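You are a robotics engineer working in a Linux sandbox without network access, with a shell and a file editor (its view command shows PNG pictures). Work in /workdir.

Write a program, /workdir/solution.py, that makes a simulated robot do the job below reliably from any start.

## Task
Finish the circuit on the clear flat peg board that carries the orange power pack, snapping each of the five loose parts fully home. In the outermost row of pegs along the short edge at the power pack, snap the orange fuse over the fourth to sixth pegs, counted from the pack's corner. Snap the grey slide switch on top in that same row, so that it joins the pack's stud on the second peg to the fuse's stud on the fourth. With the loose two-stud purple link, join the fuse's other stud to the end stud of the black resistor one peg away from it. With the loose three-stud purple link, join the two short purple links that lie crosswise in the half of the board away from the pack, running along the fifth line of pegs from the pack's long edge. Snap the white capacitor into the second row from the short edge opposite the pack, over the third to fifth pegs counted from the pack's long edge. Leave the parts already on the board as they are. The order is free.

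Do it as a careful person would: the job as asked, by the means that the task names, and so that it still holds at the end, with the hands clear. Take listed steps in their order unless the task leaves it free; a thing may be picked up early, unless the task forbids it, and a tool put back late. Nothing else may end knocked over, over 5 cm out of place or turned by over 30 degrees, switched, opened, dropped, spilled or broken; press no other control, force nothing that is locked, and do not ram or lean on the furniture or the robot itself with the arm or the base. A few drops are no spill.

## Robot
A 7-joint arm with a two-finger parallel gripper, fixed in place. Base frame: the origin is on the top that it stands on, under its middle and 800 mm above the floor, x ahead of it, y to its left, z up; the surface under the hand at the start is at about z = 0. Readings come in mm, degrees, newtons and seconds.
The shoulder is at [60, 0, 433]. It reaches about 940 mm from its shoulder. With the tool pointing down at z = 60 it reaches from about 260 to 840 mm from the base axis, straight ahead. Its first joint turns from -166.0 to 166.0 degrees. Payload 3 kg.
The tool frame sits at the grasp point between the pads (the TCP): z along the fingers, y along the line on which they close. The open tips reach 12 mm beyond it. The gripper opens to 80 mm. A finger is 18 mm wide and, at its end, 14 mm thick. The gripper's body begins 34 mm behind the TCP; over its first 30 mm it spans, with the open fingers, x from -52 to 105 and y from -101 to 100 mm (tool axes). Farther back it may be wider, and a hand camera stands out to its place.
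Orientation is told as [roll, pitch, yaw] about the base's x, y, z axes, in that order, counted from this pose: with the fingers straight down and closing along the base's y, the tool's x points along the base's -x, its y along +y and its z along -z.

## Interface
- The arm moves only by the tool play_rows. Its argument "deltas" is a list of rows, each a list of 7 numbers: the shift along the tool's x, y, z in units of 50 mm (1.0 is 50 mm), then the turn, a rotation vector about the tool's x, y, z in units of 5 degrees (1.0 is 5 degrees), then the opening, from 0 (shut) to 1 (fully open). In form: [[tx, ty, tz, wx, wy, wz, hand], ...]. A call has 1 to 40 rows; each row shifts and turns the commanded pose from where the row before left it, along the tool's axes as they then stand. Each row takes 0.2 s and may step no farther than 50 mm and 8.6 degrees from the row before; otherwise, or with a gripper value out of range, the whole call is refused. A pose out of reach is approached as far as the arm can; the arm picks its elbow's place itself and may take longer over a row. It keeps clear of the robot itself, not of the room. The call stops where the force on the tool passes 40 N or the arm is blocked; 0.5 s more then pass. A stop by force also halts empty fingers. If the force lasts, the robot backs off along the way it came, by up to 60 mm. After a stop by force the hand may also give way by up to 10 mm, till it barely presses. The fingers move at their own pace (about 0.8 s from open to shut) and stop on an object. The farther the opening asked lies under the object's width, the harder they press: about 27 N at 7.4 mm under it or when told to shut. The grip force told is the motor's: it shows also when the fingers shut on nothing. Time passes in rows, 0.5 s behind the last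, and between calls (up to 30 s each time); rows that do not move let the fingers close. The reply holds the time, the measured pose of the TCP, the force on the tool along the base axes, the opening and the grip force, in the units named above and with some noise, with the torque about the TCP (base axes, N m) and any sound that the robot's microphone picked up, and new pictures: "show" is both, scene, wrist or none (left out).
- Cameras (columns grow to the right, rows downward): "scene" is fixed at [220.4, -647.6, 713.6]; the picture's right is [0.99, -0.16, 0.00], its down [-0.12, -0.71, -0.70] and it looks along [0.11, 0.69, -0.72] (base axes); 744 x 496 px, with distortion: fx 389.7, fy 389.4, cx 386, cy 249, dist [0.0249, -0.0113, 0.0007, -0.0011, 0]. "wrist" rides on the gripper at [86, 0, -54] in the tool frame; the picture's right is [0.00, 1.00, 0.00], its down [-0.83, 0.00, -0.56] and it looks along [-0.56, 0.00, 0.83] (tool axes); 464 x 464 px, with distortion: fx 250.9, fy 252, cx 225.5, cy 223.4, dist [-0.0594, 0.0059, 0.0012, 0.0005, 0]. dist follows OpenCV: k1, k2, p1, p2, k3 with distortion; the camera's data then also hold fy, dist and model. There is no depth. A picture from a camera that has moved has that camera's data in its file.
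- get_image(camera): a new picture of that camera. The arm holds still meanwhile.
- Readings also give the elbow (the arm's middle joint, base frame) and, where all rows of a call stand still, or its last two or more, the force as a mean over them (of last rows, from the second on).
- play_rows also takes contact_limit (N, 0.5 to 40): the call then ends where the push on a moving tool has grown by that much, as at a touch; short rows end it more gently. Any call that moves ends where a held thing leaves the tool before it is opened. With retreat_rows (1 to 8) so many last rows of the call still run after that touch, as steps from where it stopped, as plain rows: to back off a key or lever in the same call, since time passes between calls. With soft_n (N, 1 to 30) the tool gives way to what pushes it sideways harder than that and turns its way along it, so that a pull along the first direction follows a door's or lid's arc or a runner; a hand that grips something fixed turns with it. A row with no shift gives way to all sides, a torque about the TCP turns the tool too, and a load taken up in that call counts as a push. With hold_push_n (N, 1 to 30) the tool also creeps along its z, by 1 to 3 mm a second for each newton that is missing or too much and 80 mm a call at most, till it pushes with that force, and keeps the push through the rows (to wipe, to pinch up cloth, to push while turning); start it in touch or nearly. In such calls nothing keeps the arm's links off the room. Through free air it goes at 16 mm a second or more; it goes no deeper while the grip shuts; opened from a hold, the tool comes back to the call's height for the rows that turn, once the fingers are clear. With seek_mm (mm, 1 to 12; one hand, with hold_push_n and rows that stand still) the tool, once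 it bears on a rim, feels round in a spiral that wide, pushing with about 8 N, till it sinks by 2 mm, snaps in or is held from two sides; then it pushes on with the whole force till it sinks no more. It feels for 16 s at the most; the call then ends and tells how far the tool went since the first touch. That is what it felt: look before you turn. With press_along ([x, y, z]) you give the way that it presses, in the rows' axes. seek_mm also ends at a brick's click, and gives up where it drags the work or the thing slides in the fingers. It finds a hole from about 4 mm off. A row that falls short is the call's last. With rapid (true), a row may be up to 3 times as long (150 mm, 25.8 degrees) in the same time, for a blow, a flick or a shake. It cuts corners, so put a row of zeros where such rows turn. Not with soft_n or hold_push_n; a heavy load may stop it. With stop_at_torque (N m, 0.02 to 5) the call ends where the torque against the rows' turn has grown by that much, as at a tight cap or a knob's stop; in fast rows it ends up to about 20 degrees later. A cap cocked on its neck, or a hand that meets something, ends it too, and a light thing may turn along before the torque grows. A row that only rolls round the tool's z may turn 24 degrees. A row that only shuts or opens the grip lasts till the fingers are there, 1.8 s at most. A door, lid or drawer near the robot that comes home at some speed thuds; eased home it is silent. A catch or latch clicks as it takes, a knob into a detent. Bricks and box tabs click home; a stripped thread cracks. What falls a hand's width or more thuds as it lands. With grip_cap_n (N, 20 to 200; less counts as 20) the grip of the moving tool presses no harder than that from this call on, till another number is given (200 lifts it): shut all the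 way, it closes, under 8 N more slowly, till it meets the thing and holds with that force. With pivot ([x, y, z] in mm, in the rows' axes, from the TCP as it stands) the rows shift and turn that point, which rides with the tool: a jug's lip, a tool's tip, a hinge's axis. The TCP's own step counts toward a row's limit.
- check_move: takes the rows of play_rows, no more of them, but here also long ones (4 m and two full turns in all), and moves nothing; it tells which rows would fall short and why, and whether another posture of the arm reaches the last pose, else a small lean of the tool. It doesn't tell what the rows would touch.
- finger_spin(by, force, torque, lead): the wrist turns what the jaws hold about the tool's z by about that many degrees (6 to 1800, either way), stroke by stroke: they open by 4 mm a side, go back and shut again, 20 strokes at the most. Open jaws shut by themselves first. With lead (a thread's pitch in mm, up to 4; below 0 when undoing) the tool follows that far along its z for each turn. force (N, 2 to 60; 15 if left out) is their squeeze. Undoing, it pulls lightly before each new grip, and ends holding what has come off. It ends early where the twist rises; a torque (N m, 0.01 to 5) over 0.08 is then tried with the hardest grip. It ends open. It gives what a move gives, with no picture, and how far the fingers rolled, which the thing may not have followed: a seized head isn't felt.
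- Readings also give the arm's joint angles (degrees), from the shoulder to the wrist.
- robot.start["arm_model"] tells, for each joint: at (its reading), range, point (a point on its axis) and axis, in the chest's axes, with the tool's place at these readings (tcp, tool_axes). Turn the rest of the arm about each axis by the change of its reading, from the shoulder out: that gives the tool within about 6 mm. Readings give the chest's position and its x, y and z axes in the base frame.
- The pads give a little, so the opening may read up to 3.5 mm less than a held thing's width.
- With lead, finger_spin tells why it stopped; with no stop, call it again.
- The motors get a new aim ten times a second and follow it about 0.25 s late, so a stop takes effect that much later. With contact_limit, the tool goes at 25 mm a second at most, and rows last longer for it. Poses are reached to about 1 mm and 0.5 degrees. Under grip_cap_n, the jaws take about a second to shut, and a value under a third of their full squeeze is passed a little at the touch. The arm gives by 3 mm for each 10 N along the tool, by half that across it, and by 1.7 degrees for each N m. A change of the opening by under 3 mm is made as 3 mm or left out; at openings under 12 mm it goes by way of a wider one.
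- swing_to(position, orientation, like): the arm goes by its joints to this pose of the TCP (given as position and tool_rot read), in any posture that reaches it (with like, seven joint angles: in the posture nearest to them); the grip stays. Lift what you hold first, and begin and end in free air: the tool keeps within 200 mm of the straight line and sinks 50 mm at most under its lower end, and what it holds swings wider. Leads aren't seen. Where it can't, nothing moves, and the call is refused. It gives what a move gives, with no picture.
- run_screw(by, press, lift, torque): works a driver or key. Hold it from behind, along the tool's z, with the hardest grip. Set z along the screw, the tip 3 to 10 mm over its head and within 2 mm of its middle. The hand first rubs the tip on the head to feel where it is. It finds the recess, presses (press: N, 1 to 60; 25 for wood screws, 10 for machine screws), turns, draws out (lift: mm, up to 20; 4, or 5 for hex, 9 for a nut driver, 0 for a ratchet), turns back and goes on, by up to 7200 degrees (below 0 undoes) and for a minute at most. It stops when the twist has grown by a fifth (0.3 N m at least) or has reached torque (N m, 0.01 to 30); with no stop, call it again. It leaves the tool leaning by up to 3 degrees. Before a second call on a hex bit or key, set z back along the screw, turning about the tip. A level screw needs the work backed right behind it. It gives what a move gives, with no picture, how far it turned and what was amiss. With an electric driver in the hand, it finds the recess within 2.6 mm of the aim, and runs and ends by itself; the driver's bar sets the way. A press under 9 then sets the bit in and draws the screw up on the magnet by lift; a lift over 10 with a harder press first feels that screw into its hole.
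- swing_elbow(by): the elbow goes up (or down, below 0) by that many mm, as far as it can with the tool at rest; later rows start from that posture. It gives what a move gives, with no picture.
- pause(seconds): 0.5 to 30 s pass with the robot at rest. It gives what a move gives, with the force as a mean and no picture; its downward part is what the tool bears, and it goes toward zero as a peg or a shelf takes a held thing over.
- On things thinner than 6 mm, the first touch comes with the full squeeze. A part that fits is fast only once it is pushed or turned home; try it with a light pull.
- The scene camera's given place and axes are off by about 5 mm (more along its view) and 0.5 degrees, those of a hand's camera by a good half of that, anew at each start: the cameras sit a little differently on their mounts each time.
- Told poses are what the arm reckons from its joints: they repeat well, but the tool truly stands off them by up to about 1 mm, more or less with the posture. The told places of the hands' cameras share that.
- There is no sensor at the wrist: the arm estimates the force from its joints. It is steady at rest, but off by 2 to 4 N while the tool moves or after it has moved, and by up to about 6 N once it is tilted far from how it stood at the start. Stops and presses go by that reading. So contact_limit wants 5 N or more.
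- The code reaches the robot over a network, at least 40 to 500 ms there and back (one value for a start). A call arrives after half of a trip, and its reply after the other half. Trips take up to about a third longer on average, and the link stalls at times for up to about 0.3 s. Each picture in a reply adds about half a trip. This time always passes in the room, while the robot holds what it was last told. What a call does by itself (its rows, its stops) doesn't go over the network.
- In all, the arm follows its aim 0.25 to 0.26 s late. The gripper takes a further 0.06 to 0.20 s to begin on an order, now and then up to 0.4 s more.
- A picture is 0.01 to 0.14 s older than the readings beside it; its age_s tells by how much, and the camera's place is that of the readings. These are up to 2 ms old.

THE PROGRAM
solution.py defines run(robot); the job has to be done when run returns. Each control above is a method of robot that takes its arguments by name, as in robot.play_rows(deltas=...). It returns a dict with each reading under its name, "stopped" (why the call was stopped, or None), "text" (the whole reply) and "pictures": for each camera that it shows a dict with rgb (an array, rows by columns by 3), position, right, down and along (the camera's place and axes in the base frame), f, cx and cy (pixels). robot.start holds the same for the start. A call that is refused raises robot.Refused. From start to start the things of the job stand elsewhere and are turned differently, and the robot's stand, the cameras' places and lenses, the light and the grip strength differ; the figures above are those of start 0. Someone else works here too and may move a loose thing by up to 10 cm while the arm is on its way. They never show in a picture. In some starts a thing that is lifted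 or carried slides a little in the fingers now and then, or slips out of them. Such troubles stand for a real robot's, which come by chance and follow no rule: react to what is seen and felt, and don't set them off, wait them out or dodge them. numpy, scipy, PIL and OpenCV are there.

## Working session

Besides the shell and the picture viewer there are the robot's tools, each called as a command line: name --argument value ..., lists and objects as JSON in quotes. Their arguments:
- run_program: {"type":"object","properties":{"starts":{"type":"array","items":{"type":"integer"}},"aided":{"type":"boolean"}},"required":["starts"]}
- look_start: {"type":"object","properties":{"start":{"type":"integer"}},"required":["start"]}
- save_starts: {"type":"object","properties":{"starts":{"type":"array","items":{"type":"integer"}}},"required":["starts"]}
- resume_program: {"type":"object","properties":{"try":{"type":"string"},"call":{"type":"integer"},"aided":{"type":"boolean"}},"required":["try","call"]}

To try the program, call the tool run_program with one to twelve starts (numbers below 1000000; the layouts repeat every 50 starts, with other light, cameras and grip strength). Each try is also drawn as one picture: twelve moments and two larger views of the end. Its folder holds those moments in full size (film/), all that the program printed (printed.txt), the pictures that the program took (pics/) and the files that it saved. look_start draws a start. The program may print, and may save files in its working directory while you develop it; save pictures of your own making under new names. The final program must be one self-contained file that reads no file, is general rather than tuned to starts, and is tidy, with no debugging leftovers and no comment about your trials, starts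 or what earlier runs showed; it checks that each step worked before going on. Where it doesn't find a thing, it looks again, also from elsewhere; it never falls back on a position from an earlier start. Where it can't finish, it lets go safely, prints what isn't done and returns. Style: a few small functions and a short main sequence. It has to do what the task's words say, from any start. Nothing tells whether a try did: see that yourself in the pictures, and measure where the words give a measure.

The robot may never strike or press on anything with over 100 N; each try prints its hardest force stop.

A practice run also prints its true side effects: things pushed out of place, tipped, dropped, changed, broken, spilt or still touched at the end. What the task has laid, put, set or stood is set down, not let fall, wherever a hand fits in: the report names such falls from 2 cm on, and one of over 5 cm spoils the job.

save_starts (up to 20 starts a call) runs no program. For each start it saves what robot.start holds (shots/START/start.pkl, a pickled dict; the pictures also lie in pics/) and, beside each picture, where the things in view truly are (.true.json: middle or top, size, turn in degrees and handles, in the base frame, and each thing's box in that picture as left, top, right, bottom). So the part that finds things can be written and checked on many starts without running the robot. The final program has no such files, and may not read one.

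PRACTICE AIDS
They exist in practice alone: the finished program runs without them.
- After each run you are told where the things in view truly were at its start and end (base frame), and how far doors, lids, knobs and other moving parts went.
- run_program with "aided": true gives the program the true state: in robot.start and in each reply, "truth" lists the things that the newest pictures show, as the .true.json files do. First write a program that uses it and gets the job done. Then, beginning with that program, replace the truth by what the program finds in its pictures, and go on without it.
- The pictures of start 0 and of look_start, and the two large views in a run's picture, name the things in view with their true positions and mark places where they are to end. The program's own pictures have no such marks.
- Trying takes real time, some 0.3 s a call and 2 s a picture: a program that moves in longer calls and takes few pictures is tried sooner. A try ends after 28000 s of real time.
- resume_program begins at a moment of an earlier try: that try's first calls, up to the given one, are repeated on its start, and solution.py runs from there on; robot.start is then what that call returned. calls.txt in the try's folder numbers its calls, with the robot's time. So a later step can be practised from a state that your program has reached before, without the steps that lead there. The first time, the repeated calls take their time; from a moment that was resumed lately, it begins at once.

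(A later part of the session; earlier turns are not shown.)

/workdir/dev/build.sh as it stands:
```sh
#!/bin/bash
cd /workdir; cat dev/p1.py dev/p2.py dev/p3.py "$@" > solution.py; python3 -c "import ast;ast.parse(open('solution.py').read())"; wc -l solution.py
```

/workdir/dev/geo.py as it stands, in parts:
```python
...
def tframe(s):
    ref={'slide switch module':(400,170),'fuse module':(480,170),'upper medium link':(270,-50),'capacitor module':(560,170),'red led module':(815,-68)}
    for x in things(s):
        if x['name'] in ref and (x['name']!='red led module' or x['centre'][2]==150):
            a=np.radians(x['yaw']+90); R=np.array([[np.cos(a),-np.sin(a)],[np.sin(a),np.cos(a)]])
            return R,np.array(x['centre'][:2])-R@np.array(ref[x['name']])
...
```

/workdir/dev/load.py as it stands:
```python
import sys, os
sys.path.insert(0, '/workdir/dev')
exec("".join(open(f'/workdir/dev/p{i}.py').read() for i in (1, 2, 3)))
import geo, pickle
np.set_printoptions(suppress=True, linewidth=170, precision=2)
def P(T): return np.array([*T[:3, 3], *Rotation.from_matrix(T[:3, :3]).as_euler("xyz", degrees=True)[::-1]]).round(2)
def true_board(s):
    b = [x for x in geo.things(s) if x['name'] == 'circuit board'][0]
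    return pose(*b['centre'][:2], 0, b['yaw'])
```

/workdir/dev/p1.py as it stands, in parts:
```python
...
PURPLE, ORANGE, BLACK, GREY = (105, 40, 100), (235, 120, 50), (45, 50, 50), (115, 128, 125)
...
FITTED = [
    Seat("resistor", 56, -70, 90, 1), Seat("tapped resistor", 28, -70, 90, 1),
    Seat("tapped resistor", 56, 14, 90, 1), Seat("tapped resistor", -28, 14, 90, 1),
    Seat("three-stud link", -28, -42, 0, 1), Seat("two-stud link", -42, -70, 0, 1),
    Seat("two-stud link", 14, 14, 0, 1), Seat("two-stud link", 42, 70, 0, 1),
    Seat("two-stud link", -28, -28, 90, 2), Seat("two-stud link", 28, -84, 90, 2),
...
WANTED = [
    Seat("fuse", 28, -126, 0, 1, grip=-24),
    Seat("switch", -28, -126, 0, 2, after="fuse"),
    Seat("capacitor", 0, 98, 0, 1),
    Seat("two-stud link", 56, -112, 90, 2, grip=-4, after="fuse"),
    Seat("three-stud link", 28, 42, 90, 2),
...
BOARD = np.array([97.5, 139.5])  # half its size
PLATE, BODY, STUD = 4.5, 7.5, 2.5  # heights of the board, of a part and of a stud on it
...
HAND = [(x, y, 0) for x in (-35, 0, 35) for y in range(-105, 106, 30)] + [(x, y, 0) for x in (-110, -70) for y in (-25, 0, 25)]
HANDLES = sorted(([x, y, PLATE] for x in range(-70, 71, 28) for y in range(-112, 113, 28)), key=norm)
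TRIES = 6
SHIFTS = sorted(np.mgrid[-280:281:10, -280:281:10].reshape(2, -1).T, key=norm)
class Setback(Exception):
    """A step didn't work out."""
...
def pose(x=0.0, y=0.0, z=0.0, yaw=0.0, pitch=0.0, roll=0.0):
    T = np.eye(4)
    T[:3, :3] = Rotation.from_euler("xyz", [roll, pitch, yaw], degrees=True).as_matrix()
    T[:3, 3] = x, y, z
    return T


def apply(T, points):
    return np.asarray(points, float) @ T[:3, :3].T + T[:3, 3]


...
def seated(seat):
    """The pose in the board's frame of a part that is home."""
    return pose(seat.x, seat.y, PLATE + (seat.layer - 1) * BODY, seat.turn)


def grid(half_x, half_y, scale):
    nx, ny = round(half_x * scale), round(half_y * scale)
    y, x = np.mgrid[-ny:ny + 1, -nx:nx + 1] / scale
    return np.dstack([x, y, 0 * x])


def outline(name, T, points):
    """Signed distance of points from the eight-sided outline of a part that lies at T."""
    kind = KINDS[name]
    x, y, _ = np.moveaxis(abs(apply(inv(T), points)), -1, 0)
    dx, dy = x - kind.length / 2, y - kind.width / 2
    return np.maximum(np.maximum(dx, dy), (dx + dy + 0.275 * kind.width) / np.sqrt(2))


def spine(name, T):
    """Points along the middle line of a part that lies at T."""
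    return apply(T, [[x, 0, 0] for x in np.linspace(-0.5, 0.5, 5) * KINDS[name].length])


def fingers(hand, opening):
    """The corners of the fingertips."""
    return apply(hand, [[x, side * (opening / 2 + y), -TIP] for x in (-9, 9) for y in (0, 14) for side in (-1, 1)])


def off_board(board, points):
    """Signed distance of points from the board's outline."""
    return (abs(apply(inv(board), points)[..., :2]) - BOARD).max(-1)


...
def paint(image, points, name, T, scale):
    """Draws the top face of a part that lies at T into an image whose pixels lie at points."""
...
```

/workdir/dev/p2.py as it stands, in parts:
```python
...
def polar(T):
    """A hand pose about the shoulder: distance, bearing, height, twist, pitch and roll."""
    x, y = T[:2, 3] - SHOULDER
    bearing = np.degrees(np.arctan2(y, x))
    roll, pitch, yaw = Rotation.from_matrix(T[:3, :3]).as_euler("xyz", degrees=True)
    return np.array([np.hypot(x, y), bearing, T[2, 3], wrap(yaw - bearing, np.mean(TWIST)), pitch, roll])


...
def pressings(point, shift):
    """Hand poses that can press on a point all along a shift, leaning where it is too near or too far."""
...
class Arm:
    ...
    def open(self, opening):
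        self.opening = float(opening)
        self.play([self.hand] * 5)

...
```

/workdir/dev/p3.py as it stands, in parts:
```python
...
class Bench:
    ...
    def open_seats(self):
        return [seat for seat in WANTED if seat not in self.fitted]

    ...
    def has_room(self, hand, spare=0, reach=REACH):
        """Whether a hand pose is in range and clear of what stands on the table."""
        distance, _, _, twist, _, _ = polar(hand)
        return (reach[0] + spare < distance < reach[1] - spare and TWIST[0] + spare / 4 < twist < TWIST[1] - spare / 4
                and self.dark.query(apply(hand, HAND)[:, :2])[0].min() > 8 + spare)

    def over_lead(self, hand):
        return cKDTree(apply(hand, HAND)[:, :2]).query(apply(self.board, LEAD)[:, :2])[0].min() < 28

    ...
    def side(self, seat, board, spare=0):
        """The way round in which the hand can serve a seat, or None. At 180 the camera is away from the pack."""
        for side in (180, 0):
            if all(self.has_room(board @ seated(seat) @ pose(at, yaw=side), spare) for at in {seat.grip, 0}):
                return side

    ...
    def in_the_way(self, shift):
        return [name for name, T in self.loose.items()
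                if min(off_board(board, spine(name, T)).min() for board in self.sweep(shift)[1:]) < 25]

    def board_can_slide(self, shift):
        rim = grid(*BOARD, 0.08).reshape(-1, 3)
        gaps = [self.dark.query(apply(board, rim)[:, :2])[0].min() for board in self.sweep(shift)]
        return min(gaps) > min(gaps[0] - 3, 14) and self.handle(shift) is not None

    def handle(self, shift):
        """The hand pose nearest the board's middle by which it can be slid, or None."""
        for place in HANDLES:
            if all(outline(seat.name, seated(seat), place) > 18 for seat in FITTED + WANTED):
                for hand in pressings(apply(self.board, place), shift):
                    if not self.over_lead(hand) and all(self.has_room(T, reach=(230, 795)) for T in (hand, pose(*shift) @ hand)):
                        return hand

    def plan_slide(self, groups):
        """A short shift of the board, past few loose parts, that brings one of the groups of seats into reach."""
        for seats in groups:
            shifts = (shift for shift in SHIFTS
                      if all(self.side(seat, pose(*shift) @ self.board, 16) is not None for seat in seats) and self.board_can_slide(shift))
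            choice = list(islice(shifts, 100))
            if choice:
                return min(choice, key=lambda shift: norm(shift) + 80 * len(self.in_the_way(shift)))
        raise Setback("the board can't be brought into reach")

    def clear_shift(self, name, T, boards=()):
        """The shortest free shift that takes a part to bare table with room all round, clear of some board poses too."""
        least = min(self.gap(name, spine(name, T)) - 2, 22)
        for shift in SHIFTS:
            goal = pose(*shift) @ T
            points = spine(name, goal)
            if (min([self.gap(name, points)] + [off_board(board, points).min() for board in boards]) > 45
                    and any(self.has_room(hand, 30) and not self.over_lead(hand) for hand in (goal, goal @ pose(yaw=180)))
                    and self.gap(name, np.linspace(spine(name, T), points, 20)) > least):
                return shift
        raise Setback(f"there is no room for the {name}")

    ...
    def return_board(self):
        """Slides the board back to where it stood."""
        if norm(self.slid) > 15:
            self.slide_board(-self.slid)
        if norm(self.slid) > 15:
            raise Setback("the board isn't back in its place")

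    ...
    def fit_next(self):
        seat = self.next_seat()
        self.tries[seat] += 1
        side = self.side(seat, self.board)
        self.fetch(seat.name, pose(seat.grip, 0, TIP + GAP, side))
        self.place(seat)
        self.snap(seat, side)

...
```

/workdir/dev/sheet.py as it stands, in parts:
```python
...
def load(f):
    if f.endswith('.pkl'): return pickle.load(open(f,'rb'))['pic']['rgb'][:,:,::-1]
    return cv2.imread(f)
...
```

View /workdir/tmp/a.png

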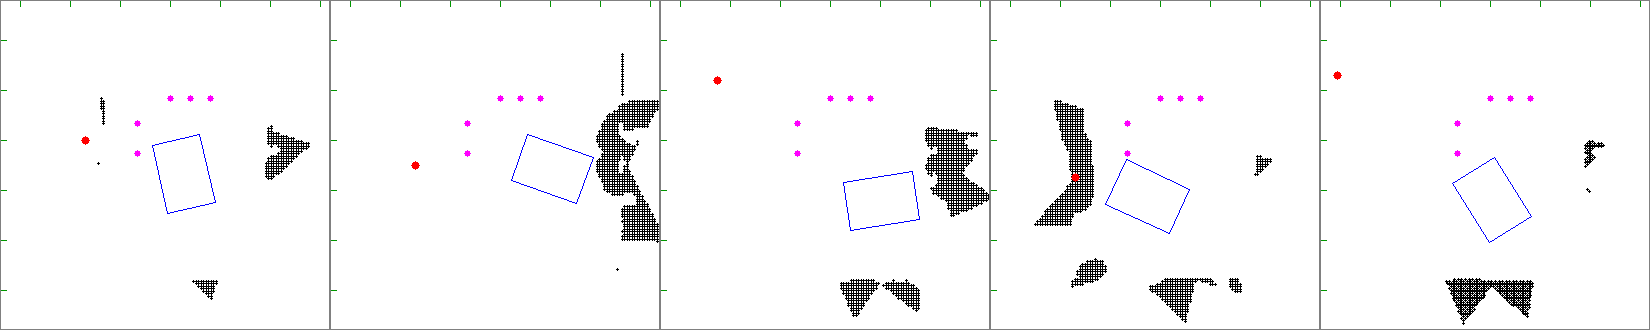

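```bash
cd /workdir && cat > tmp/t4.py <<'EOF'
exec(open('/workdir/dev/load.py').read())
import time
REF={'three-stud link':(270,-50,0),'two-stud link':(270,70,0),'switch':(400,170,90),'fuse':(480,170,90),'capacitor':(560,170,90)}
g=np.mgrid[-300:1100:10,-700:500:10].reshape(2,-1).T.astype(float)
class Fake(Bench):
    def __init__(s, W, board):   # W: table frame in base frame
        s.board=board; s.slid=np.zeros(2); s.fitted=list(FITTED); s.tries=Counter(); s.notes=[]
        s.loose={n:W@pose(x,y,0,a) for n,(x,y,a) in REF.items()}
        x,y=g.T; m=((x>=770)&(y>-210)&(y<150))|(x>870)|(y<-555)
        D=apply(W,np.c_[g[m],0*x[m]])[:,:2]
        ped=np.mgrid[-150:135:10,-130:131:10].reshape(2,-1).T
        s.dark=cKDTree(np.vstack([D,ped]))
    def locate(s,n): return s.loose[n]
    def slide_board(s,shift):
        h=s.handle(shift); assert h is not None, 'no handle'
        s.notes.append(f'B{int(norm(shift))}/l{polar(h)[4]:.0f}/o{norm(h[:2,3]-s.board[:2,3]):.0f}'); s.board=pose(*shift)@s.board; s.slid=s.slid+shift
    def slide_part(s,n,T,boards=()):
        sh=s.clear_shift(n,T,boards); s.loose[n]=pose(*sh)@T; s.notes.append(f'{"push" if len(boards) else "drag"}-{n[:3]}{int(norm(sh))}')
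    def pick(s,n,T,grip): pass
    def place(s,seat): pass
    def snap(s,seat,side):
        s.fitted.append(seat); del s.loose[seat.name]
        if side==0: s.notes.append(seat.name[:3]+'@0')
def sim(W,B):
    f=Fake(W,B); t=time.time()
    try:
        while f.open_seats(): f.fit_next()
        f.return_board()
    except (Setback,AssertionError) as e: f.notes.append('FAIL '+str(e))
    return ' '.join(f.notes)+f' ({time.time()-t:.0f}s)'
stands=[]
for s in range(20):
    R,t=geo.tframe(s); W=pose(*t,0,np.degrees(np.arctan2(R[1,0],R[0,0]))); stands.append(W)
if len(sys.argv)<2:
    for s in range(20): print(s,sim(stands[s],true_board(s)),flush=True)
else:
    rng=np.random.default_rng(int(sys.argv[1])); n=0
    while n<int(sys.argv[2]):
        k=rng.integers(20); W=stands[k]; b=(rng.uniform(340,630),rng.uniform(-295,0),0,rng.uniform(-180,180)); B=W@pose(*b)
        f=Fake(W,B)
        if polar(B)[0]>830 or polar(B)[0]<280 or min(off_board(B,spine(a,T)).min() for a,T in f.loose.items())<20 or f.dark.query(apply(B,grid(*BOARD,.08).reshape(-1,3))[:,:2])[0].min()<10: continue
        n+=1; r=sim(W,B)
        if 'FAIL' in r or 'push' in r or r.count('B')>2: print(k,np.round(b),r,flush=True)
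EOF
time python3 tmp/t4.py
```

```text
0 drag-two114 drag-thr192 (0s)
1 B44/l0/o70 B44/l0/o70 (1s)
2 drag-two67 drag-thr120 B70/l0/o70 B70/l0/o70 (1s)
3 push-cap100 B80/l6/o133 B80/l6/o133 (2s)
4 B196/l0/o132 B196/l0/o132 (2s)
5 cap@0 B166/l0/o75 fus@0 swi@0 B166/l0/o75 (1s)
6 drag-cap130 B162/l10/o91 B162/l10/o91 (2s)
7 B117/l4/o70 drag-thr102 B117/l4/o70 (1s)
8 B142/l12/o111 B142/l12/o111 (2s)
9 drag-two114 drag-thr120 thr@0 (0s)
10 drag-two98 drag-thr106 (0s)
11 FAIL the board can't be brought into reach (42s)
12 drag-thr155 B70/l0/o70 drag-two98 B70/l0/o70 (1s)
13 thr@0 (0s)
14 FAIL the board can't be brought into reach (47s)
15 drag-two98 drag-thr106 (0s)
16 drag-thr50 (0s)
17 drag-two98 drag-thr196 (0s)
18 B70/l4/o133 B70/l4/o133 (2s)
19 drag-two94 drag-thr162 (0s)
real	1m43.771s
user	1m43.811s
sys	0m0.032s
```

```bash
cd /workdir && cat > tmp/t5.py <<'EOF'
exec(open('/workdir/dev/load.py').read())
pts=grid(110,150,3); im=np.full(pts.shape,230,np.float32)
im[off_board(pose(),pts)<0]=200
d=np.min([outline(s.name,seated(s),pts) for s in FITTED+WANTED],0)
im[(d>15)&(off_board(pose(),pts)<0)]=(170,220,170); im[(d>18)&(off_board(pose(),pts)<0)]=(120,220,120)
x,y,_=np.moveaxis(pts,-1,0)
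im[(abs(x + 70) < 23) & (abs(y + 112) < 24) | (abs(x + 81) < 12) & (abs(y + 86) < 26)] = ORANGE
im[(np.hypot((x+14)%28-14,(y)%28-14)<3.5)&(off_board(pose(),pts)<0)]=120
for s in sorted(FITTED+WANTED,key=lambda s:s.layer): paint(im,pts,s.name,seated(s),3)
cv2.imwrite('tmp/a.png',im[::-1,:,::-1])
for s in (3,4,8,11,14,18,6,5):
    B=true_board(s); print(s, 'robot direction in board frame', apply(inv(B),[60,0,0])[:2].round(), round(polar(B)[0]))
EOF
python3 tmp/t5.py; grep -n "drag" runs/012_start4/log.txt | cut -c1-150
```

```text
3 robot direction in board frame [ 645. -383.] 750
4 robot direction in board frame [581. 572.] 815
8 robot direction in board frame [613. 467.] 770
11 robot direction in board frame [ 598. -502.] 781
14 robot direction in board frame [ 260. -748.] 792
18 robot direction in board frame [ 669. -342.] 752
6 robot direction in board frame [463. 619.] 773
5 robot direction in board frame [-367.  674.] 767
50:#40 next_seat/slide_board/drag/open t100.2 [227.6, 319.0, 251.2] [-0.2, -0.1, -28.1] F [-1.5, -0.3, 0.8] w 0.0 31.1  mean force: [-1.53, -0.18, 0.7
51:#41 slide_board/drag/travel/move t108.3 [570.8, 572.2, 111.0] [-0.3, 8.3, -139.1] F [-2.3, 0.3, -2.9] w 0.0 30.7 
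52:#42 slide_board/drag/travel/move t109.7 [568.1, 573.8, 28.1] [0.2, 8.2, -139.1] F [-0.1, -1.6, 0.2] w 0.0 31.6 
53:#43 next_seat/slide_board/drag/touch t113.5 [568.9, 574.3, 18.0] [0.2, 8.2, -139.1] F [-0.3, -0.4, 0.4] w 0.0 30.7 stopped in row 16: the force on 
54:#44 next_seat/slide_board/drag t115.1 [572.0, 576.4, 17.6] [0.1, 8.3, -139.2] F [-2.4, -4.3, 14.8] w 0.0 31.2  mean force: [-2.31, -3.89, 12.94]
55:#45 next_seat/slide_board/drag t123.6 [494.9, 404.9, 18.1] [0.0, 8.9, -139.2] F [1.5, 6.8, 16.7] w 0.0 30.7 
56:#46 next_seat/slide_board/drag t124.4 [492.4, 399.9, 17.7] [-0.1, 8.8, -139.2] F [1.4, 7.1, 17.3] w 0.0 30.9 
57:#47 slide_board/drag/rise/move t125.8 [490.2, 395.9, 100.2] [0.1, 8.1, -139.2] F [-0.3, 0.7, -1.0] w 0.0 31.1 
58:#48 slide_board/drag/rise/move t126.7 [492.0, 400.6, 110.2] [0.0, 8.8, -139.2] F [-0.3, -0.5, -0.4] w 0.0 31.5 
374:#298 slide_board/drag/rise/move t451.5 [482.8, 388.4, 110.2] [0.1, 0.0, 6.5] F [0.0, 0.2, -1.6] w 0.0 32.0  stops so far: 1, the hardest at 40 N
375:#299 slide_board/drag/open t453.0 [482.7, 388.3, 109.9] [0.1, 0.0, 6.5] F [-0.1, 0.2, -1.5] w 0.0 32.3  mean force: [-0.07, 0.16, -1.54] stops so 
376:#300 slide_board/drag/travel/move t460.4 [552.7, 379.8, 110.6] [0.2, 14.0, -143.3] F [-0.8, -1.1, -1.9] w 0.0 32.6  stops so far: 1, the hardest a
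377:#301 slide_board/drag/travel/move t461.7 [551.6, 379.9, 28.3] [0.0, 14.5, -143.5] F [-0.8, 0.8, -1.1] w 0.0 32.2  stops so far: 1, the hardest at 
378:#302 slide_board/drag/touch t465.1 [552.2, 381.0, 18.4] [0.0, 14.5, -143.9] F [-1.2, -0.3, 1.1] w 0.0 32.6 stopped in row 14: the force on the too
379:#303 slide_board/drag t466.6 [553.6, 381.7, 17.7] [0.0, 14.5, -143.9] F [-4.7, -4.0, 13.3] w 0.0 32.2  mean force: [-4.14, -3.24, 11.4] stops so f
380:#304 slide_board/drag t475.0 [630.5, 553.2, 17.5] [-0.1, 14.3, -143.7] F [-3.0, -3.1, 13.1] w 0.0 32.3  stops so far: 1, the hardest at 40 N
381:#305 slide_board/drag/rise/move t476.3 [627.4, 553.6, 101.7] [-0.2, 14.1, -143.8] F [-0.8, -0.7, -2.5] w 0.0 32.2  stops so far: 1, the hardest at
382:#306 slide_board/drag/rise/move t477.3 [631.1, 553.5, 109.9] [0.1, 14.6, -143.7] F [0.1, 0.8, -2.1] w 0.0 32.0  stops so far: 1, the hardest at 40[ WARN:0@1.882] global loadsave.cpp:1063 imwrite_ Unsupported depth image for selected encoder is fallbacked to CV_8U.
```

View /workdir/tmp/a.png

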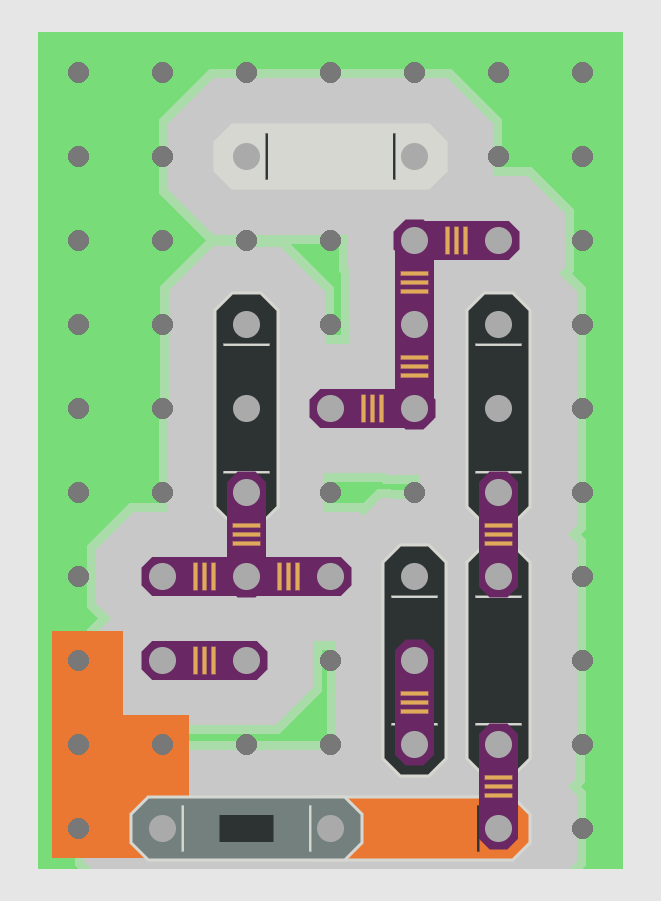

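```bash
cd /workdir && python3 - <<'EOF'
s=open('/workdir/dev/p1.py').read()
s=s.replace("for x in range(-70, 71, 28) for y in range(-112, 113, 28)), key=norm)","for x in range(-84, 85, 14) for y in range(-112, 113, 28)), key=norm)")
open('/workdir/dev/p1.py','w').write(s)
s=open('/workdir/dev/p3.py').read()
old=s[s.index("    def handle(self"):s.index("    def clear_shift")]
new='''    def handle(self, shift):
        """The hand pose on a bare place, nearest the board's middle, by which the board can be slid; or None."""
        for place in filter(is_bare, HANDLES):
            for hand in pressings(apply(self.board, place), shift):
                if (all(self.has_room(T, reach=(230, 785)) for T in (hand, pose(*shift) @ hand))
                        and is_bare(fingers(inv(self.board) @ hand, 0), 6) and not self.over_lead(hand)):
                    return hand

    def plan_slide(self, groups):
        """A short shift of the board, past few loose parts, that brings one of the groups of seats into reach."""
        for seats in groups:
            shifts = (shift for shift in SHIFTS if all(self.side(seat, pose(*shift) @ self.board, 16) is not None for seat in seats))
            for shift in sorted(islice(shifts, 300), key=lambda shift: norm(shift) + 80 * len(self.in_the_way(shift))):
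                if self.board_can_slide(shift):
                    return shift
        raise Setback("the board can't be brought into reach")

'''
s=s.replace(old,new)
open('/workdir/dev/p3.py','w').write(s)
s=open('/workdir/dev/p1.py').read()
s=s.replace('''def off_board(''','''def is_bare(points, margin=15):
    """Whether points of the board stay clear of all parts, also when the circuit is finished."""
    return all(outline(seat.name, seated(seat), points).min() > margin for seat in FITTED + WANTED)


def off_board(''')
open('/workdir/dev/p1.py','w').write(s)
EOF
time python3 tmp/t4.py; (timeout 500 python3 tmp/t4.py 1 150 > tmp/s1.txt & timeout 500 python3 tmp/t4.py 2 150 > tmp/s2.txt; wait); cat tmp/s1.txt tmp/s2.txt | grep -c .; grep -h FAIL tmp/s1.txt tmp/s2.txt | cut -c1-150 | head -20
```

```text
0 drag-two114 drag-thr192 (0s)
1 B44/l0/o70 B44/l0/o70 (1s)
2 drag-two67 drag-thr120 B70/l0/o70 B70/l0/o70 (0s)
3 push-cap100 B80/l0/o101 B80/l0/o101 (1s)
4 B196/l0/o101 B196/l0/o101 (1s)
5 cap@0 B166/l0/o56 fus@0 swi@0 B166/l0/o56 (1s)
6 drag-cap130 B162/l7/o80 B162/l7/o80 (1s)
7 B117/l17/o60 drag-thr102 B117/l17/o60 (1s)
8 B142/l1/o56 B142/l1/o56 (1s)
9 drag-two114 drag-thr120 thr@0 (0s)
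10 drag-two98 drag-thr106 (0s)
11 B190/l11/o120 B190/l11/o120 (2s)
12 drag-thr155 B70/l0/o56 drag-two98 B70/l0/o56 (1s)
13 thr@0 (0s)
14 push-thr56 B206/l0/o101 drag-cap56 drag-thr22 B206/l0/o101 (5s)
15 drag-two98 drag-thr106 (0s)
16 drag-thr50 (0s)
17 drag-two98 drag-thr196 (0s)
18 B70/l0/o101 B70/l0/o101 (0s)
19 drag-two94 drag-thr162 (0s)
19
5 [ 498. -237.    0.  179.] FAIL the board can't be brought into reach (54s)
6 [ 411. -219.    0. -154.] FAIL the board can't be brought into reach (38s)
18 [ 599.  -28.    0. -171.] FAIL the board can't be brought into reach (54s)
6 [ 366. -251.    0. -164.] FAIL the board can't be brought into reach (41s)
real	0m15.680s
user	0m15.808s
sys	0m0.032s
```

```bash
cd /workdir && python3 - <<'EOF'
s=open('/workdir/dev/p1.py').read()
s=s.replace("HANDLES = sorted(([x, y, PLATE] for x in range(-84, 85, 14) for y in range(-112, 113, 28)), key=norm)",
"HANDLES = np.array(sorted(([x, y, PLATE] for x in range(-91, 92, 7) for y in range(-112, 113, 28)), key=norm))")
s=s.replace('''def is_bare(points, margin=15):
    """Whether points of the board stay clear of all parts, also when the circuit is finished."""
    return all(outline(seat.name, seated(seat), points).min() > margin for seat in FITTED + WANTED)
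''','''def is_bare(points, margin):
    """Which points of the board stay clear of all parts, also when the circuit is finished."""
    return np.all([outline(seat.name, seated(seat), points) > margin for seat in FITTED + WANTED], 0)
''')
open('/workdir/dev/p1.py','w').write(s)
s=open('/workdir/dev/p3.py').read()
s=s.replace("for place in filter(is_bare, HANDLES):","for place in HANDLES[is_bare(HANDLES, 15)]:").replace("hand, 0), 6) and","hand, 0), 6).all() and").replace("reach=(230, 785)","reach=(250, 795)")
open('/workdir/dev/p3.py','w').write(s)
EOF
(timeout 550 python3 tmp/t4.py 1 200 > tmp/s1.txt & timeout 550 python3 tmp/t4.py 2 200 > tmp/s2.txt; wait); cat tmp/s1.txt tmp/s2.txt | cut -c1-150 | head -30; dev/build.sh dev/dbg.py
```

```text
3 [521. -66.   0.  41.] drag-cap139 cap@0 push-two89 push-swi111 push-fus50 B210/l3/o67 fus@0 swi@0 B210/l3/o67 (1s)
4 [590. -36.   0. -10.] push-fus50 B53/l0/o56 fus@0 swi@0 B53/l0/o56 (1s)
14 [525. -58.   0. 167.] push-thr41 B113/l0/o91 drag-cap56 B113/l0/o91 (1s)
6 [ 411. -219.    0. -154.] push-thr134 B155/l7/o90 drag-cap53 B155/l7/o90 (1s)
11 [ 482. -232.    0. -132.] push-thr92 B156/l0/o84 B156/l0/o84 (1s)
11 [590. -79.   0.  37.] cap@0 push-thr134 B250/l0/o84 B250/l0/o84 (1s)
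18 [ 536. -127.    0. -123.] push-thr85 B184/l0/o84 B184/l0/o84 (1s)
18 [ 467. -108.    0.  -43.] push-thr60 B70/l0/o63 drag-two10 drag-thr14 B70/l0/o63 (1s)
6 [496. -33.   0.  84.] drag-cap130 push-two80 B172/l0/o79 B172/l0/o79 (1s)
8 [ 539. -198.    0.   38.] push-thr120 B202/l0/o90 B202/l0/o90 (1s)
8 [ 486. -228.    0. -146.] push-thr84 B148/l7/o91 B148/l7/o91 (1s)
3 [546. -38.   0. -82.] two@0 push-thr111 B172/l11/o67 drag-cap63 thr@0 B172/l11/o67 (1s)
18 [ 599.  -28.    0. -171.] push-thr98 B250/l0/o95 B250/l0/o95 (1s)
18 [ 526. -130.    0.   65.] push-thr180 B242/l10/o93 B242/l10/o93 (1s)
3 [503. -58.   0.  55.] drag-cap139 push-two78 B220/l0/o56 B220/l0/o56 (1s)
4 [546.  -0.   0. -98.] drag-fus28 drag-fus0 drag-fus0 drag-fus0 FAIL the fuse can't be brought into reach (0s)
6 [ 398. -217.    0.  138.] push-thr56 B94/l0/o84 drag-cap53 B94/l0/o84 (1s)
3 [ 536.  -61.    0. -161.] push-thr98 B176/l2/o90 drag-cap56 B176/l2/o90 (1s)
5 [ 514.  -80.    0. -112.] push-thr85 B104/l0/o63 B104/l0/o63 (1s)
8 [ 409. -246.    0. -136.] push-thr78 B106/l2/o63 B106/l2/o63 (0s)
6 [497. -94.   0.  59.] drag-cap130 push-thr94 push-two116 B192/l10/o94 B192/l10/o94 (1s)
18 [ 444. -160.    0.  -13.] push-thr138 B156/l0/o63 fus@0 swi@0 drag-two22 B156/l0/o63 (1s)
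5 [ 460. -146.    0. -125.] push-thr92 B89/l10/o62 B89/l10/o62 (0s)
19 [471. -39.   0. -98.] FAIL there is no room for the three-stud link (0s)
11 [ 527. -157.    0. -113.] push-thr94 B152/l11/o62 B152/l11/o62 (1s)
18 [ 402. -255.    0.   24.] cap@0 push-thr150 B190/l0/o84 fus@0 B190/l0/o84 (1s)
3 [ 437. -254.    0. -160.] push-thr111 B180/l0/o107 drag-cap56 B180/l0/o107 (1s)
934 solution.py
```

run_program --starts '[0,14,5,7]' --aided true

```text
start 0: the program ran to its end; ended at 1210 s after 549 calls; force stops 14, the hardest at 40 N; side effects: link f tipped; link h tipped; picture: runs/017_start0/film.png
truly, at the start (base frame, mm): circuit board middle [457.0, -135.0, 4.0], turned -166.0 degrees; short link middle [478.0, -101.0, 17.0], turned -166.0 degrees; short link middle [447.0, -152.0, 10.0], turned -166.0 degrees; tapped resistor middle [488.0, -142.0, 10.0], turned -166.0 degrees; short link middle [396.0, -121.0, 17.0], turned -166.0 degrees; short link middle [433.0, -213.0, 10.0], turned -166.0 degrees; tapped resistor middle [406.0, -162.0, 10.0], turned -166.0 degrees; jack plug middle [517.0, -41.0, 35.0], turned -166.0 degrees; lower medium link middle [474.0, -88.0, 10.0], turned -166.0 degrees; short link middle [410.0, -60.0, 17.0], turned -166.0 degrees; lead middle [524.0, -7.0, 43.0]; tapped resistor middle [413.0, -74.0, 10.0], turned -166.0 degrees; short link middle [481.0, -57.0, 10.0], turned -166.0 degrees; resistor module middle [386.0, -80.0, 10.0], turned -166.0 degrees; power pack middle [501.0, -23.0, 16.0], turned -166.0 degrees; upper medium link middle [270.0, -50.0, 5.0], turned -90.0 degrees
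truly, at the end (base frame, mm): circuit board middle [458.0, -136.0, 4.0], turned -166.0 degrees; upper medium link middle [273.0, -110.0, 7.0], turned -79.0 degrees; short link middle [434.0, -214.0, 10.0], turned -166.0 degrees; tapped resistor middle [407.0, -163.0, 10.0], turned -166.0 degrees; capacitor module middle [481.0, -232.0, 10.0], turned -167.0 degrees; short link middle [448.0, -153.0, 10.0], turned -166.0 degrees; short link middle [411.0, -61.0, 17.0], turned -166.0 degrees; tapped resistor middle [489.0, -143.0, 10.0], turned -166.0 degrees; short link middle [479.0, -102.0, 17.0], turned -166.0 degrees; lower medium link middle [476.0, -89.0, 10.0], turned -166.0 degrees; fuse module middle [402.0, -20.0, 10.0], turned -167.0 degrees; short link middle [483.0, -58.0, 10.0], turned -166.0 degrees; slide switch module middle [456.0, -7.0, 17.0], turned -167.0 degrees; jack plug middle [519.0, -43.0, 35.0], turned -166.0 degrees; power pack middle [503.0, -24.0, 16.0], turned -166.0 degrees
truly, parts that move: main switch slides from 0 (shut) to 6 (open) mm: 0 at the start, 0 to 0 on the way, 0 at the end
# 170 Setback: the two-stud link can't be brought into reach
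# 254 Setback: the three-stud link can't be brought into reach
# 291 Setback: the two-stud link can't be brought into reach
# 395 Setback: the three-stud link isn't in sight
# 423 Setback: a pose is out of reach
# 441 Setback: a pose is out of reach
# 459 Setback: a pose is out of reach
# 477 Setback: a pose is out of reach
# 495 Setback: a pose is out of reach
# 513 Setback: a pose is out of reach
# 531 Setback: a pose is out of reach
# 549 Setback: a pose is out of reach
Not fitted: ['two-stud link', 'three-stud link']

start 14: the program ran to its end; ended at 2371 s after 1121 calls; force stops 2, the hardest at 40 N; side effects: capacitor tipped; link f tipped; picture: runs/017_start14/film.png
truly, at the start (base frame, mm): circuit board middle [847.0, 85.0, 4.0], turned -103.0 degrees; short link middle [530.0, 205.0, 5.0], turned -45.0 degrees; main switch middle [549.0, 370.0, 12.0], slid to 0.0 (shut 0.0, open 6.0); slide switch module middle [552.0, 368.0, 5.0], turned -45.0 degrees; fuse module middle [608.0, 424.0, 5.0], turned -45.0 degrees; upper medium link middle [615.0, 120.0, 5.0], turned -45.0 degrees; capacitor module middle [665.0, 481.0, 6.0], turned -45.0 degrees; lead middle [761.0, 202.0, 43.0]; power pack middle [766.0, 174.0, 16.0], turned -103.0 degrees; jack plug middle [790.0, 180.0, 35.0], turned -103.0 degrees; short link middle [759.0, 76.0, 17.0], turned -103.0 degrees; short link middle [788.0, 141.0, 10.0], turned -103.0 degrees
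truly, at the end (base frame, mm): circuit board middle [843.0, 83.0, 4.0], turned -103.0 degrees; short link middle [804.0, 35.0, 17.0], turned -103.0 degrees; resistor module middle [763.0, 44.0, 10.0], turned -103.0 degrees; short link middle [755.0, 74.0, 17.0], turned -103.0 degrees; tapped resistor middle [845.0, 26.0, 10.0], turned -103.0 degrees; short link middle [722.0, 53.0, 17.0], turned 78.0 degrees; tapped resistor middle [769.0, 71.0, 10.0], turned -103.0 degrees; short link middle [854.0, 67.0, 10.0], turned -103.0 degrees; short link middle [822.0, 117.0, 17.0], turned -103.0 degrees; fuse module middle [714.0, 83.0, 10.0], turned -103.0 degrees; short link middle [902.0, 27.0, 10.0], turned -103.0 degrees; lower medium link middle [808.0, 120.0, 10.0], turned -103.0 degrees; main switch middle [727.0, 141.0, 25.0], slid to 0.0 (shut 0.0, open 6.0); tapped resistor middle [863.0, 108.0, 10.0], turned -103.0 degrees; jack plug middle [785.0, 179.0, 35.0], turned -103.0 degrees; slide switch module middle [726.0, 138.0, 17.0], turned -103.0 degrees
truly, parts that move: main switch slides from 0 (shut) to 6 (open) mm: 0 at the start, 0 to 0 on the way, 0 at the end; fan turns from 0 (shut) to 360 (open) degrees: -0 at the start, -0 to -0 on the way, -0 at the end
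# 191 Setback: there was nothing to slide
# 282 Setback: the three-stud link isn't in sight
# 391 Setback: the capacitor isn't in sight
# 471 Setback: the three-stud link isn't in sight
# 551 Setback: the capacitor isn't in sight
# 631 Setback: the three-stud link isn't in sight
# 711 Setback: the capacitor isn't in sight
# 791 Setback: the three-stud link isn't in sight
# 871 Setback: the capacitor isn't in sight
# 951 Setback: the three-stud link isn't in sight
# 1031 Setback: the capacitor isn't in sight
# 1111 Setback: the three-stud link isn't in sight
Not fitted: ['capacitor', 'three-stud link']

start 5: the program ran to its end; ended at 33 s after 15 calls; force stops 0; side effects: none; picture: runs/017_start5/film.png
truly, at the start (base frame, mm): circuit board middle [537.0, 601.0, 4.0], turned 113.0 degrees; slide switch module middle [130.0, 550.0, 5.0], turned 0.0 degrees; short link middle [230.0, 420.0, 5.0], turned 0.0 degrees
truly, at the end (base frame, mm): circuit board middle [537.0, 601.0, 4.0], turned 113.0 degrees; slide switch module middle [130.0, 550.0, 5.0], turned 0.0 degrees; short link middle [230.0, 420.0, 5.0], turned 0.0 degrees; fuse module middle [130.0, 630.0, 5.0], turned 0.0 degrees
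# 5 Setback: a pose is out of reach
# 10 Setback: a pose is out of reach
# 15 Setback: a pose is out of reach
Not fitted: ['fuse', 'switch', 'capacitor', 'two-stud link', 'three-stud link']

start 7: the program ran to its end; ended at 1295 s after 687 calls; force stops 6, the hardest at 40 N; side effects: link f tipped; picture: runs/017_start7/film.png
truly, at the start (base frame, mm): circuit board middle [352.0, -77.0, 4.0], turned 65.0 degrees; main switch middle [400.0, 323.0, 12.0], slid to 0.0 (shut 0.0, open 6.0); slide switch module middle [400.0, 320.0, 5.0], turned -90.0 degrees; short link middle [270.0, 220.0, 5.0], turned -90.0 degrees; fuse module middle [480.0, 320.0, 5.0], turned -90.0 degrees; upper medium link middle [270.0, 100.0, 5.0], turned -90.0 degrees; capacitor module middle [560.0, 320.0, 6.0], turned -90.0 degrees
truly, at the end (base frame, mm): circuit board middle [355.0, -80.0, 4.0], turned 63.0 degrees; jack plug middle [388.0, -186.0, 35.0], turned 63.0 degrees; lead middle [409.0, -214.0, 43.0]; short link middle [367.0, -117.0, 17.0], turned 63.0 degrees; main switch middle [454.0, -164.0, 24.0], slid to 0.0 (shut 0.0, open 6.0); power pack middle [412.0, -186.0, 16.0], turned 63.0 degrees; short link middle [399.0, -149.0, 10.0], turned 63.0 degrees; lower medium link middle [380.0, -124.0, 10.0], turned 63.0 degrees; slide switch module middle [455.0, -162.0, 17.0], turned 63.0 degrees; short link middle [443.0, -93.0, 17.0], turned 63.0 degrees; tapped resistor middle [330.0, -98.0, 10.0], turned 63.0 degrees; tapped resistor middle [430.0, -86.0, 10.0], turned 63.0 degrees; short link middle [349.0, -61.0, 10.0], turned 63.0 degrees; short link middle [405.0, -42.0, 17.0], turned 63.0 degrees; fuse module middle [480.0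, -112.0, 10.0], turned 63.0 degrees; short link middle [480.0, -80.0, 17.0], turned -117.0 degrees
truly, parts that move: main switch slides from 0 (shut) to 6 (open) mm: 0 at the start, 0 to 0 on the way, 0 at the end
# 12 Setback: stopped in row 5: the arm was blocked (forearm on something outside); the commanded pose is now the measured one
# 140 Setback: the switch didn't snap home
# 247 Setback: the switch isn't in sight
# 311 Setback: the switch isn't in sight
# 375 Setback: the switch isn't in sight
# 439 Setback: the switch isn't in sight
# 503 Setback: the switch isn't in sight
# 512 Setback: the board didn't slide far enough
# 521 Setback: the board didn't slide far enough
# 617 Setback: the three-stud link can't be brought into reach
# 628 Setback: the three-stud link isn't where it was expected
# 640 Setback: the three-stud link isn't where it was expected
# 652 Setback: the three-stud link isn't where it was expected
# 664 Setback: the three-stud link isn't where it was expected
# 676 Setback: the three-stud link isn't where it was expected
# 677 Setback: the board can't be brought into reach
# 677 Setback: the board can't be brought into reach
# 677 Setback: the board can't be brought into reach
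# 677 Setback: the board can't be brought into reach
# 677 Setback: the board can't be brought into reach
# 677 Setback: the board can't be brought into reach
Not fitted: ['switch', 'three-stud link']
```

```bash
cd /workdir && head -7 runs/017_start5/log.txt | cut -c1-330; echo; sed -n 1,22p runs/017_start7/log.txt | cut -c1-200 | grep -v PIC; python3 - <<'EOF'
import pickle,glob
for f in sorted(glob.glob('runs/017_start7/v0[01]*.pkl')):
    d=pickle.load(open(f,'rb'))['read']; print(f[-8:],d['position'],d['tool_rot'][2],d['joint angles'],d['elbow'])
EOF
```

```text
#1 persist/survey PIC scene
#2 find_board/look_from/travel/move t13.6 [-55.9, 389.9, 286.2] [0.0, 0.4, -5.3] F [0.1, 0.9, -1.5] w 80.0 0.1  out of reach, approached as far as the arm can: row 4 (row 4: the arm would meet the robot's body; short by 11.0 mm and 1.0 degrees)
#3 find_board/look_from/travel/move t14.7 [-55.5, 390.0, 286.2] [0.1, 0.4, -5.2] F [0.7, 0.7, -1.9] w 80.0 0.1  out of reach, approached as far as the arm can: row 1 (row 1: the arm would meet the robot's body; short by 22.0 mm and 1.0 degrees)
#4 find_board/look_from/travel/move t15.9 [-55.5, 390.0, 286.2] [0.1, 0.4, -5.2] F [0.7, 0.7, -1.9] w 80.0 0.1  out of reach, approached as far as the arm can: row 1 (row 1: the arm would meet the robot's body; short by 22.0 mm and 1.0 degrees)
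#5 find_board/look_from/travel/move t17.1 [-55.5, 390.0, 286.2] [0.1, 0.4, -5.2] F [0.8, 0.7, -1.8] w 80.0 0.0  out of reach, approached as far as the arm can: row 1 (row 1: the arm would meet the robot's body; short by 22.0 mm and 1.0 degrees)
!! SETBACK a pose is out of reach
#6 persist/survey PIC scene

#2 find_board/look_from/travel/move t15.1 [403.5, -92.0, 271.3] [0.1, 0.0, -104.7] F [-1.8, 0.8, 0.4] w 80.1 0.1 
   refine board [349.94 -79.96   0.    65.21   0.     0.  ] d [-0.83  1.88  0.    0.21  0.    0.  ] ['32/32'] 
#4 survey/look_from/travel/move t17.0 [401.4, -93.7, 269.8] [-0.3, -0.3, -105.5] F [-0.8, 1.4, 0.4] w 80.1 0.1 
#6 survey/look_from/travel/move t20.5 [403.6, -94.8, 269.4] [0.2, 0.1, -15.7] F [-1.3, 0.2, 0.0] w 80.1 0.0 
#8 survey/look_from/travel/move t24.1 [401.8, -93.8, 270.0] [-0.1, -0.1, 74.7] F [-2.3, 0.2, 1.1] w 80.1 0.1 
#10 survey/look_from/travel/move t27.6 [402.1, -95.3, 269.6] [-0.1, 0.1, 164.6] F [-2.8, 0.3, 1.5] w 80.1 0.2 
#12 survey/look_from/travel/move t30.3 [384.9, -134.8, 166.2] [0.4, -0.5, 157.6] F [-0.9, 0.0, 1.4] w 80.1 0.1 stopped in row 5: the arm was blocked (forearm on something outside); the commanded pose 
!! SETBACK stopped in row 5: the arm was blocked (forearm on something outside); the commanded pose is now the measured one
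#14 find_board/look_from/travel/move t34.5 [402.8, -92.3, 270.1] [0.2, 0.0, 164.7] F [0.1, 0.2, 0.4] w 80.1 0.1  hardest press of base, trunk or arm so far: 67 N stops so far: 1
   refine board [348.1  -75.62   0.    65.18   0.     0.  ] d [0.39 0.07 0.   0.18 0.   0.  ] ['32/32'] 
#16 survey/look_from/travel/move t36.5 [403.3, -89.8, 269.8] [-0.2, -0.2, 165.5] F [-0.6, -0.9, 1.2] w 80.1 0.0  hardest press of base, trunk or arm so far: 67 N stops so far: 1
#18 survey/look_from/travel/move t40.0 [403.6, -89.7, 269.7] [-0.1, 0.0, 75.1] F [-1.3, -0.4, 0.2] w 80.1 0.1  hardest press of base, trunk or arm so far: 67 N stops so far: 1
v001.pkl [232.0, 435.0, 270.3] 0.1 [67.5, 2.0, 0.9, 143.2, -0.1, 34.9, 68.4] [95.1, 86.9, 746.0]
v003.pkl [403.5, -92.0, 271.3] -104.7 [13.8, -18.2, -32.5, 163.2, -17.7, 33.4, 102.2] [39.0, -51.2, 755.0]
v005.pkl [401.4, -93.7, 269.8] -105.5 [13.4, -17.9, -32.4, 163.2, -17.8, 33.7, 102.9] [39.9, -50.0, 754.9]
v007.pkl [403.6, -94.8, 269.4] -15.7 [29.3, -21.9, -50.6, 162.2, -29.2, 35.9, 20.8] [30.1, -90.0, 746.1]
v009.pkl [401.8, -93.8, 270.0] 74.7 [43.5, -32.7, -67.2, 160.8, -46.3, 43.4, -57.4] [8.1, -153.8, 715.9]
v011.pkl [402.1, -95.3, 269.6] 164.6 [52.0, -47.7, -76.6, 158.7, -60.7, 55.5, -137.9] [-13.0, -224.0, 660.1]
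v013.pkl [384.9, -134.8, 166.2] 157.6 [67.8, -38.8, -106.8, 156.3, -76.0, 38.8, -128.5] [51.2, -230.9, 663.9]
v015.pkl [402.8, -92.3, 270.1] 164.7 [51.4, -44.6, -75.2, 159.0, -58.4, 53.2, -138.8] [-7.1, -210.8, 673.1]
v017.pkl [403.3, -89.8, 269.8] 165.5 [51.9, -44.9, -75.5, 158.9, -58.0, 53.3, -139.6] [-6.0, -213.1, 672.1]
v019.pkl [403.6, -89.7, 269.7] 75.1 [41.1, -29.2, -63.6, 161.2, -42.1, 40.8, -60.0] [17.1, -136.1, 727.0]
```

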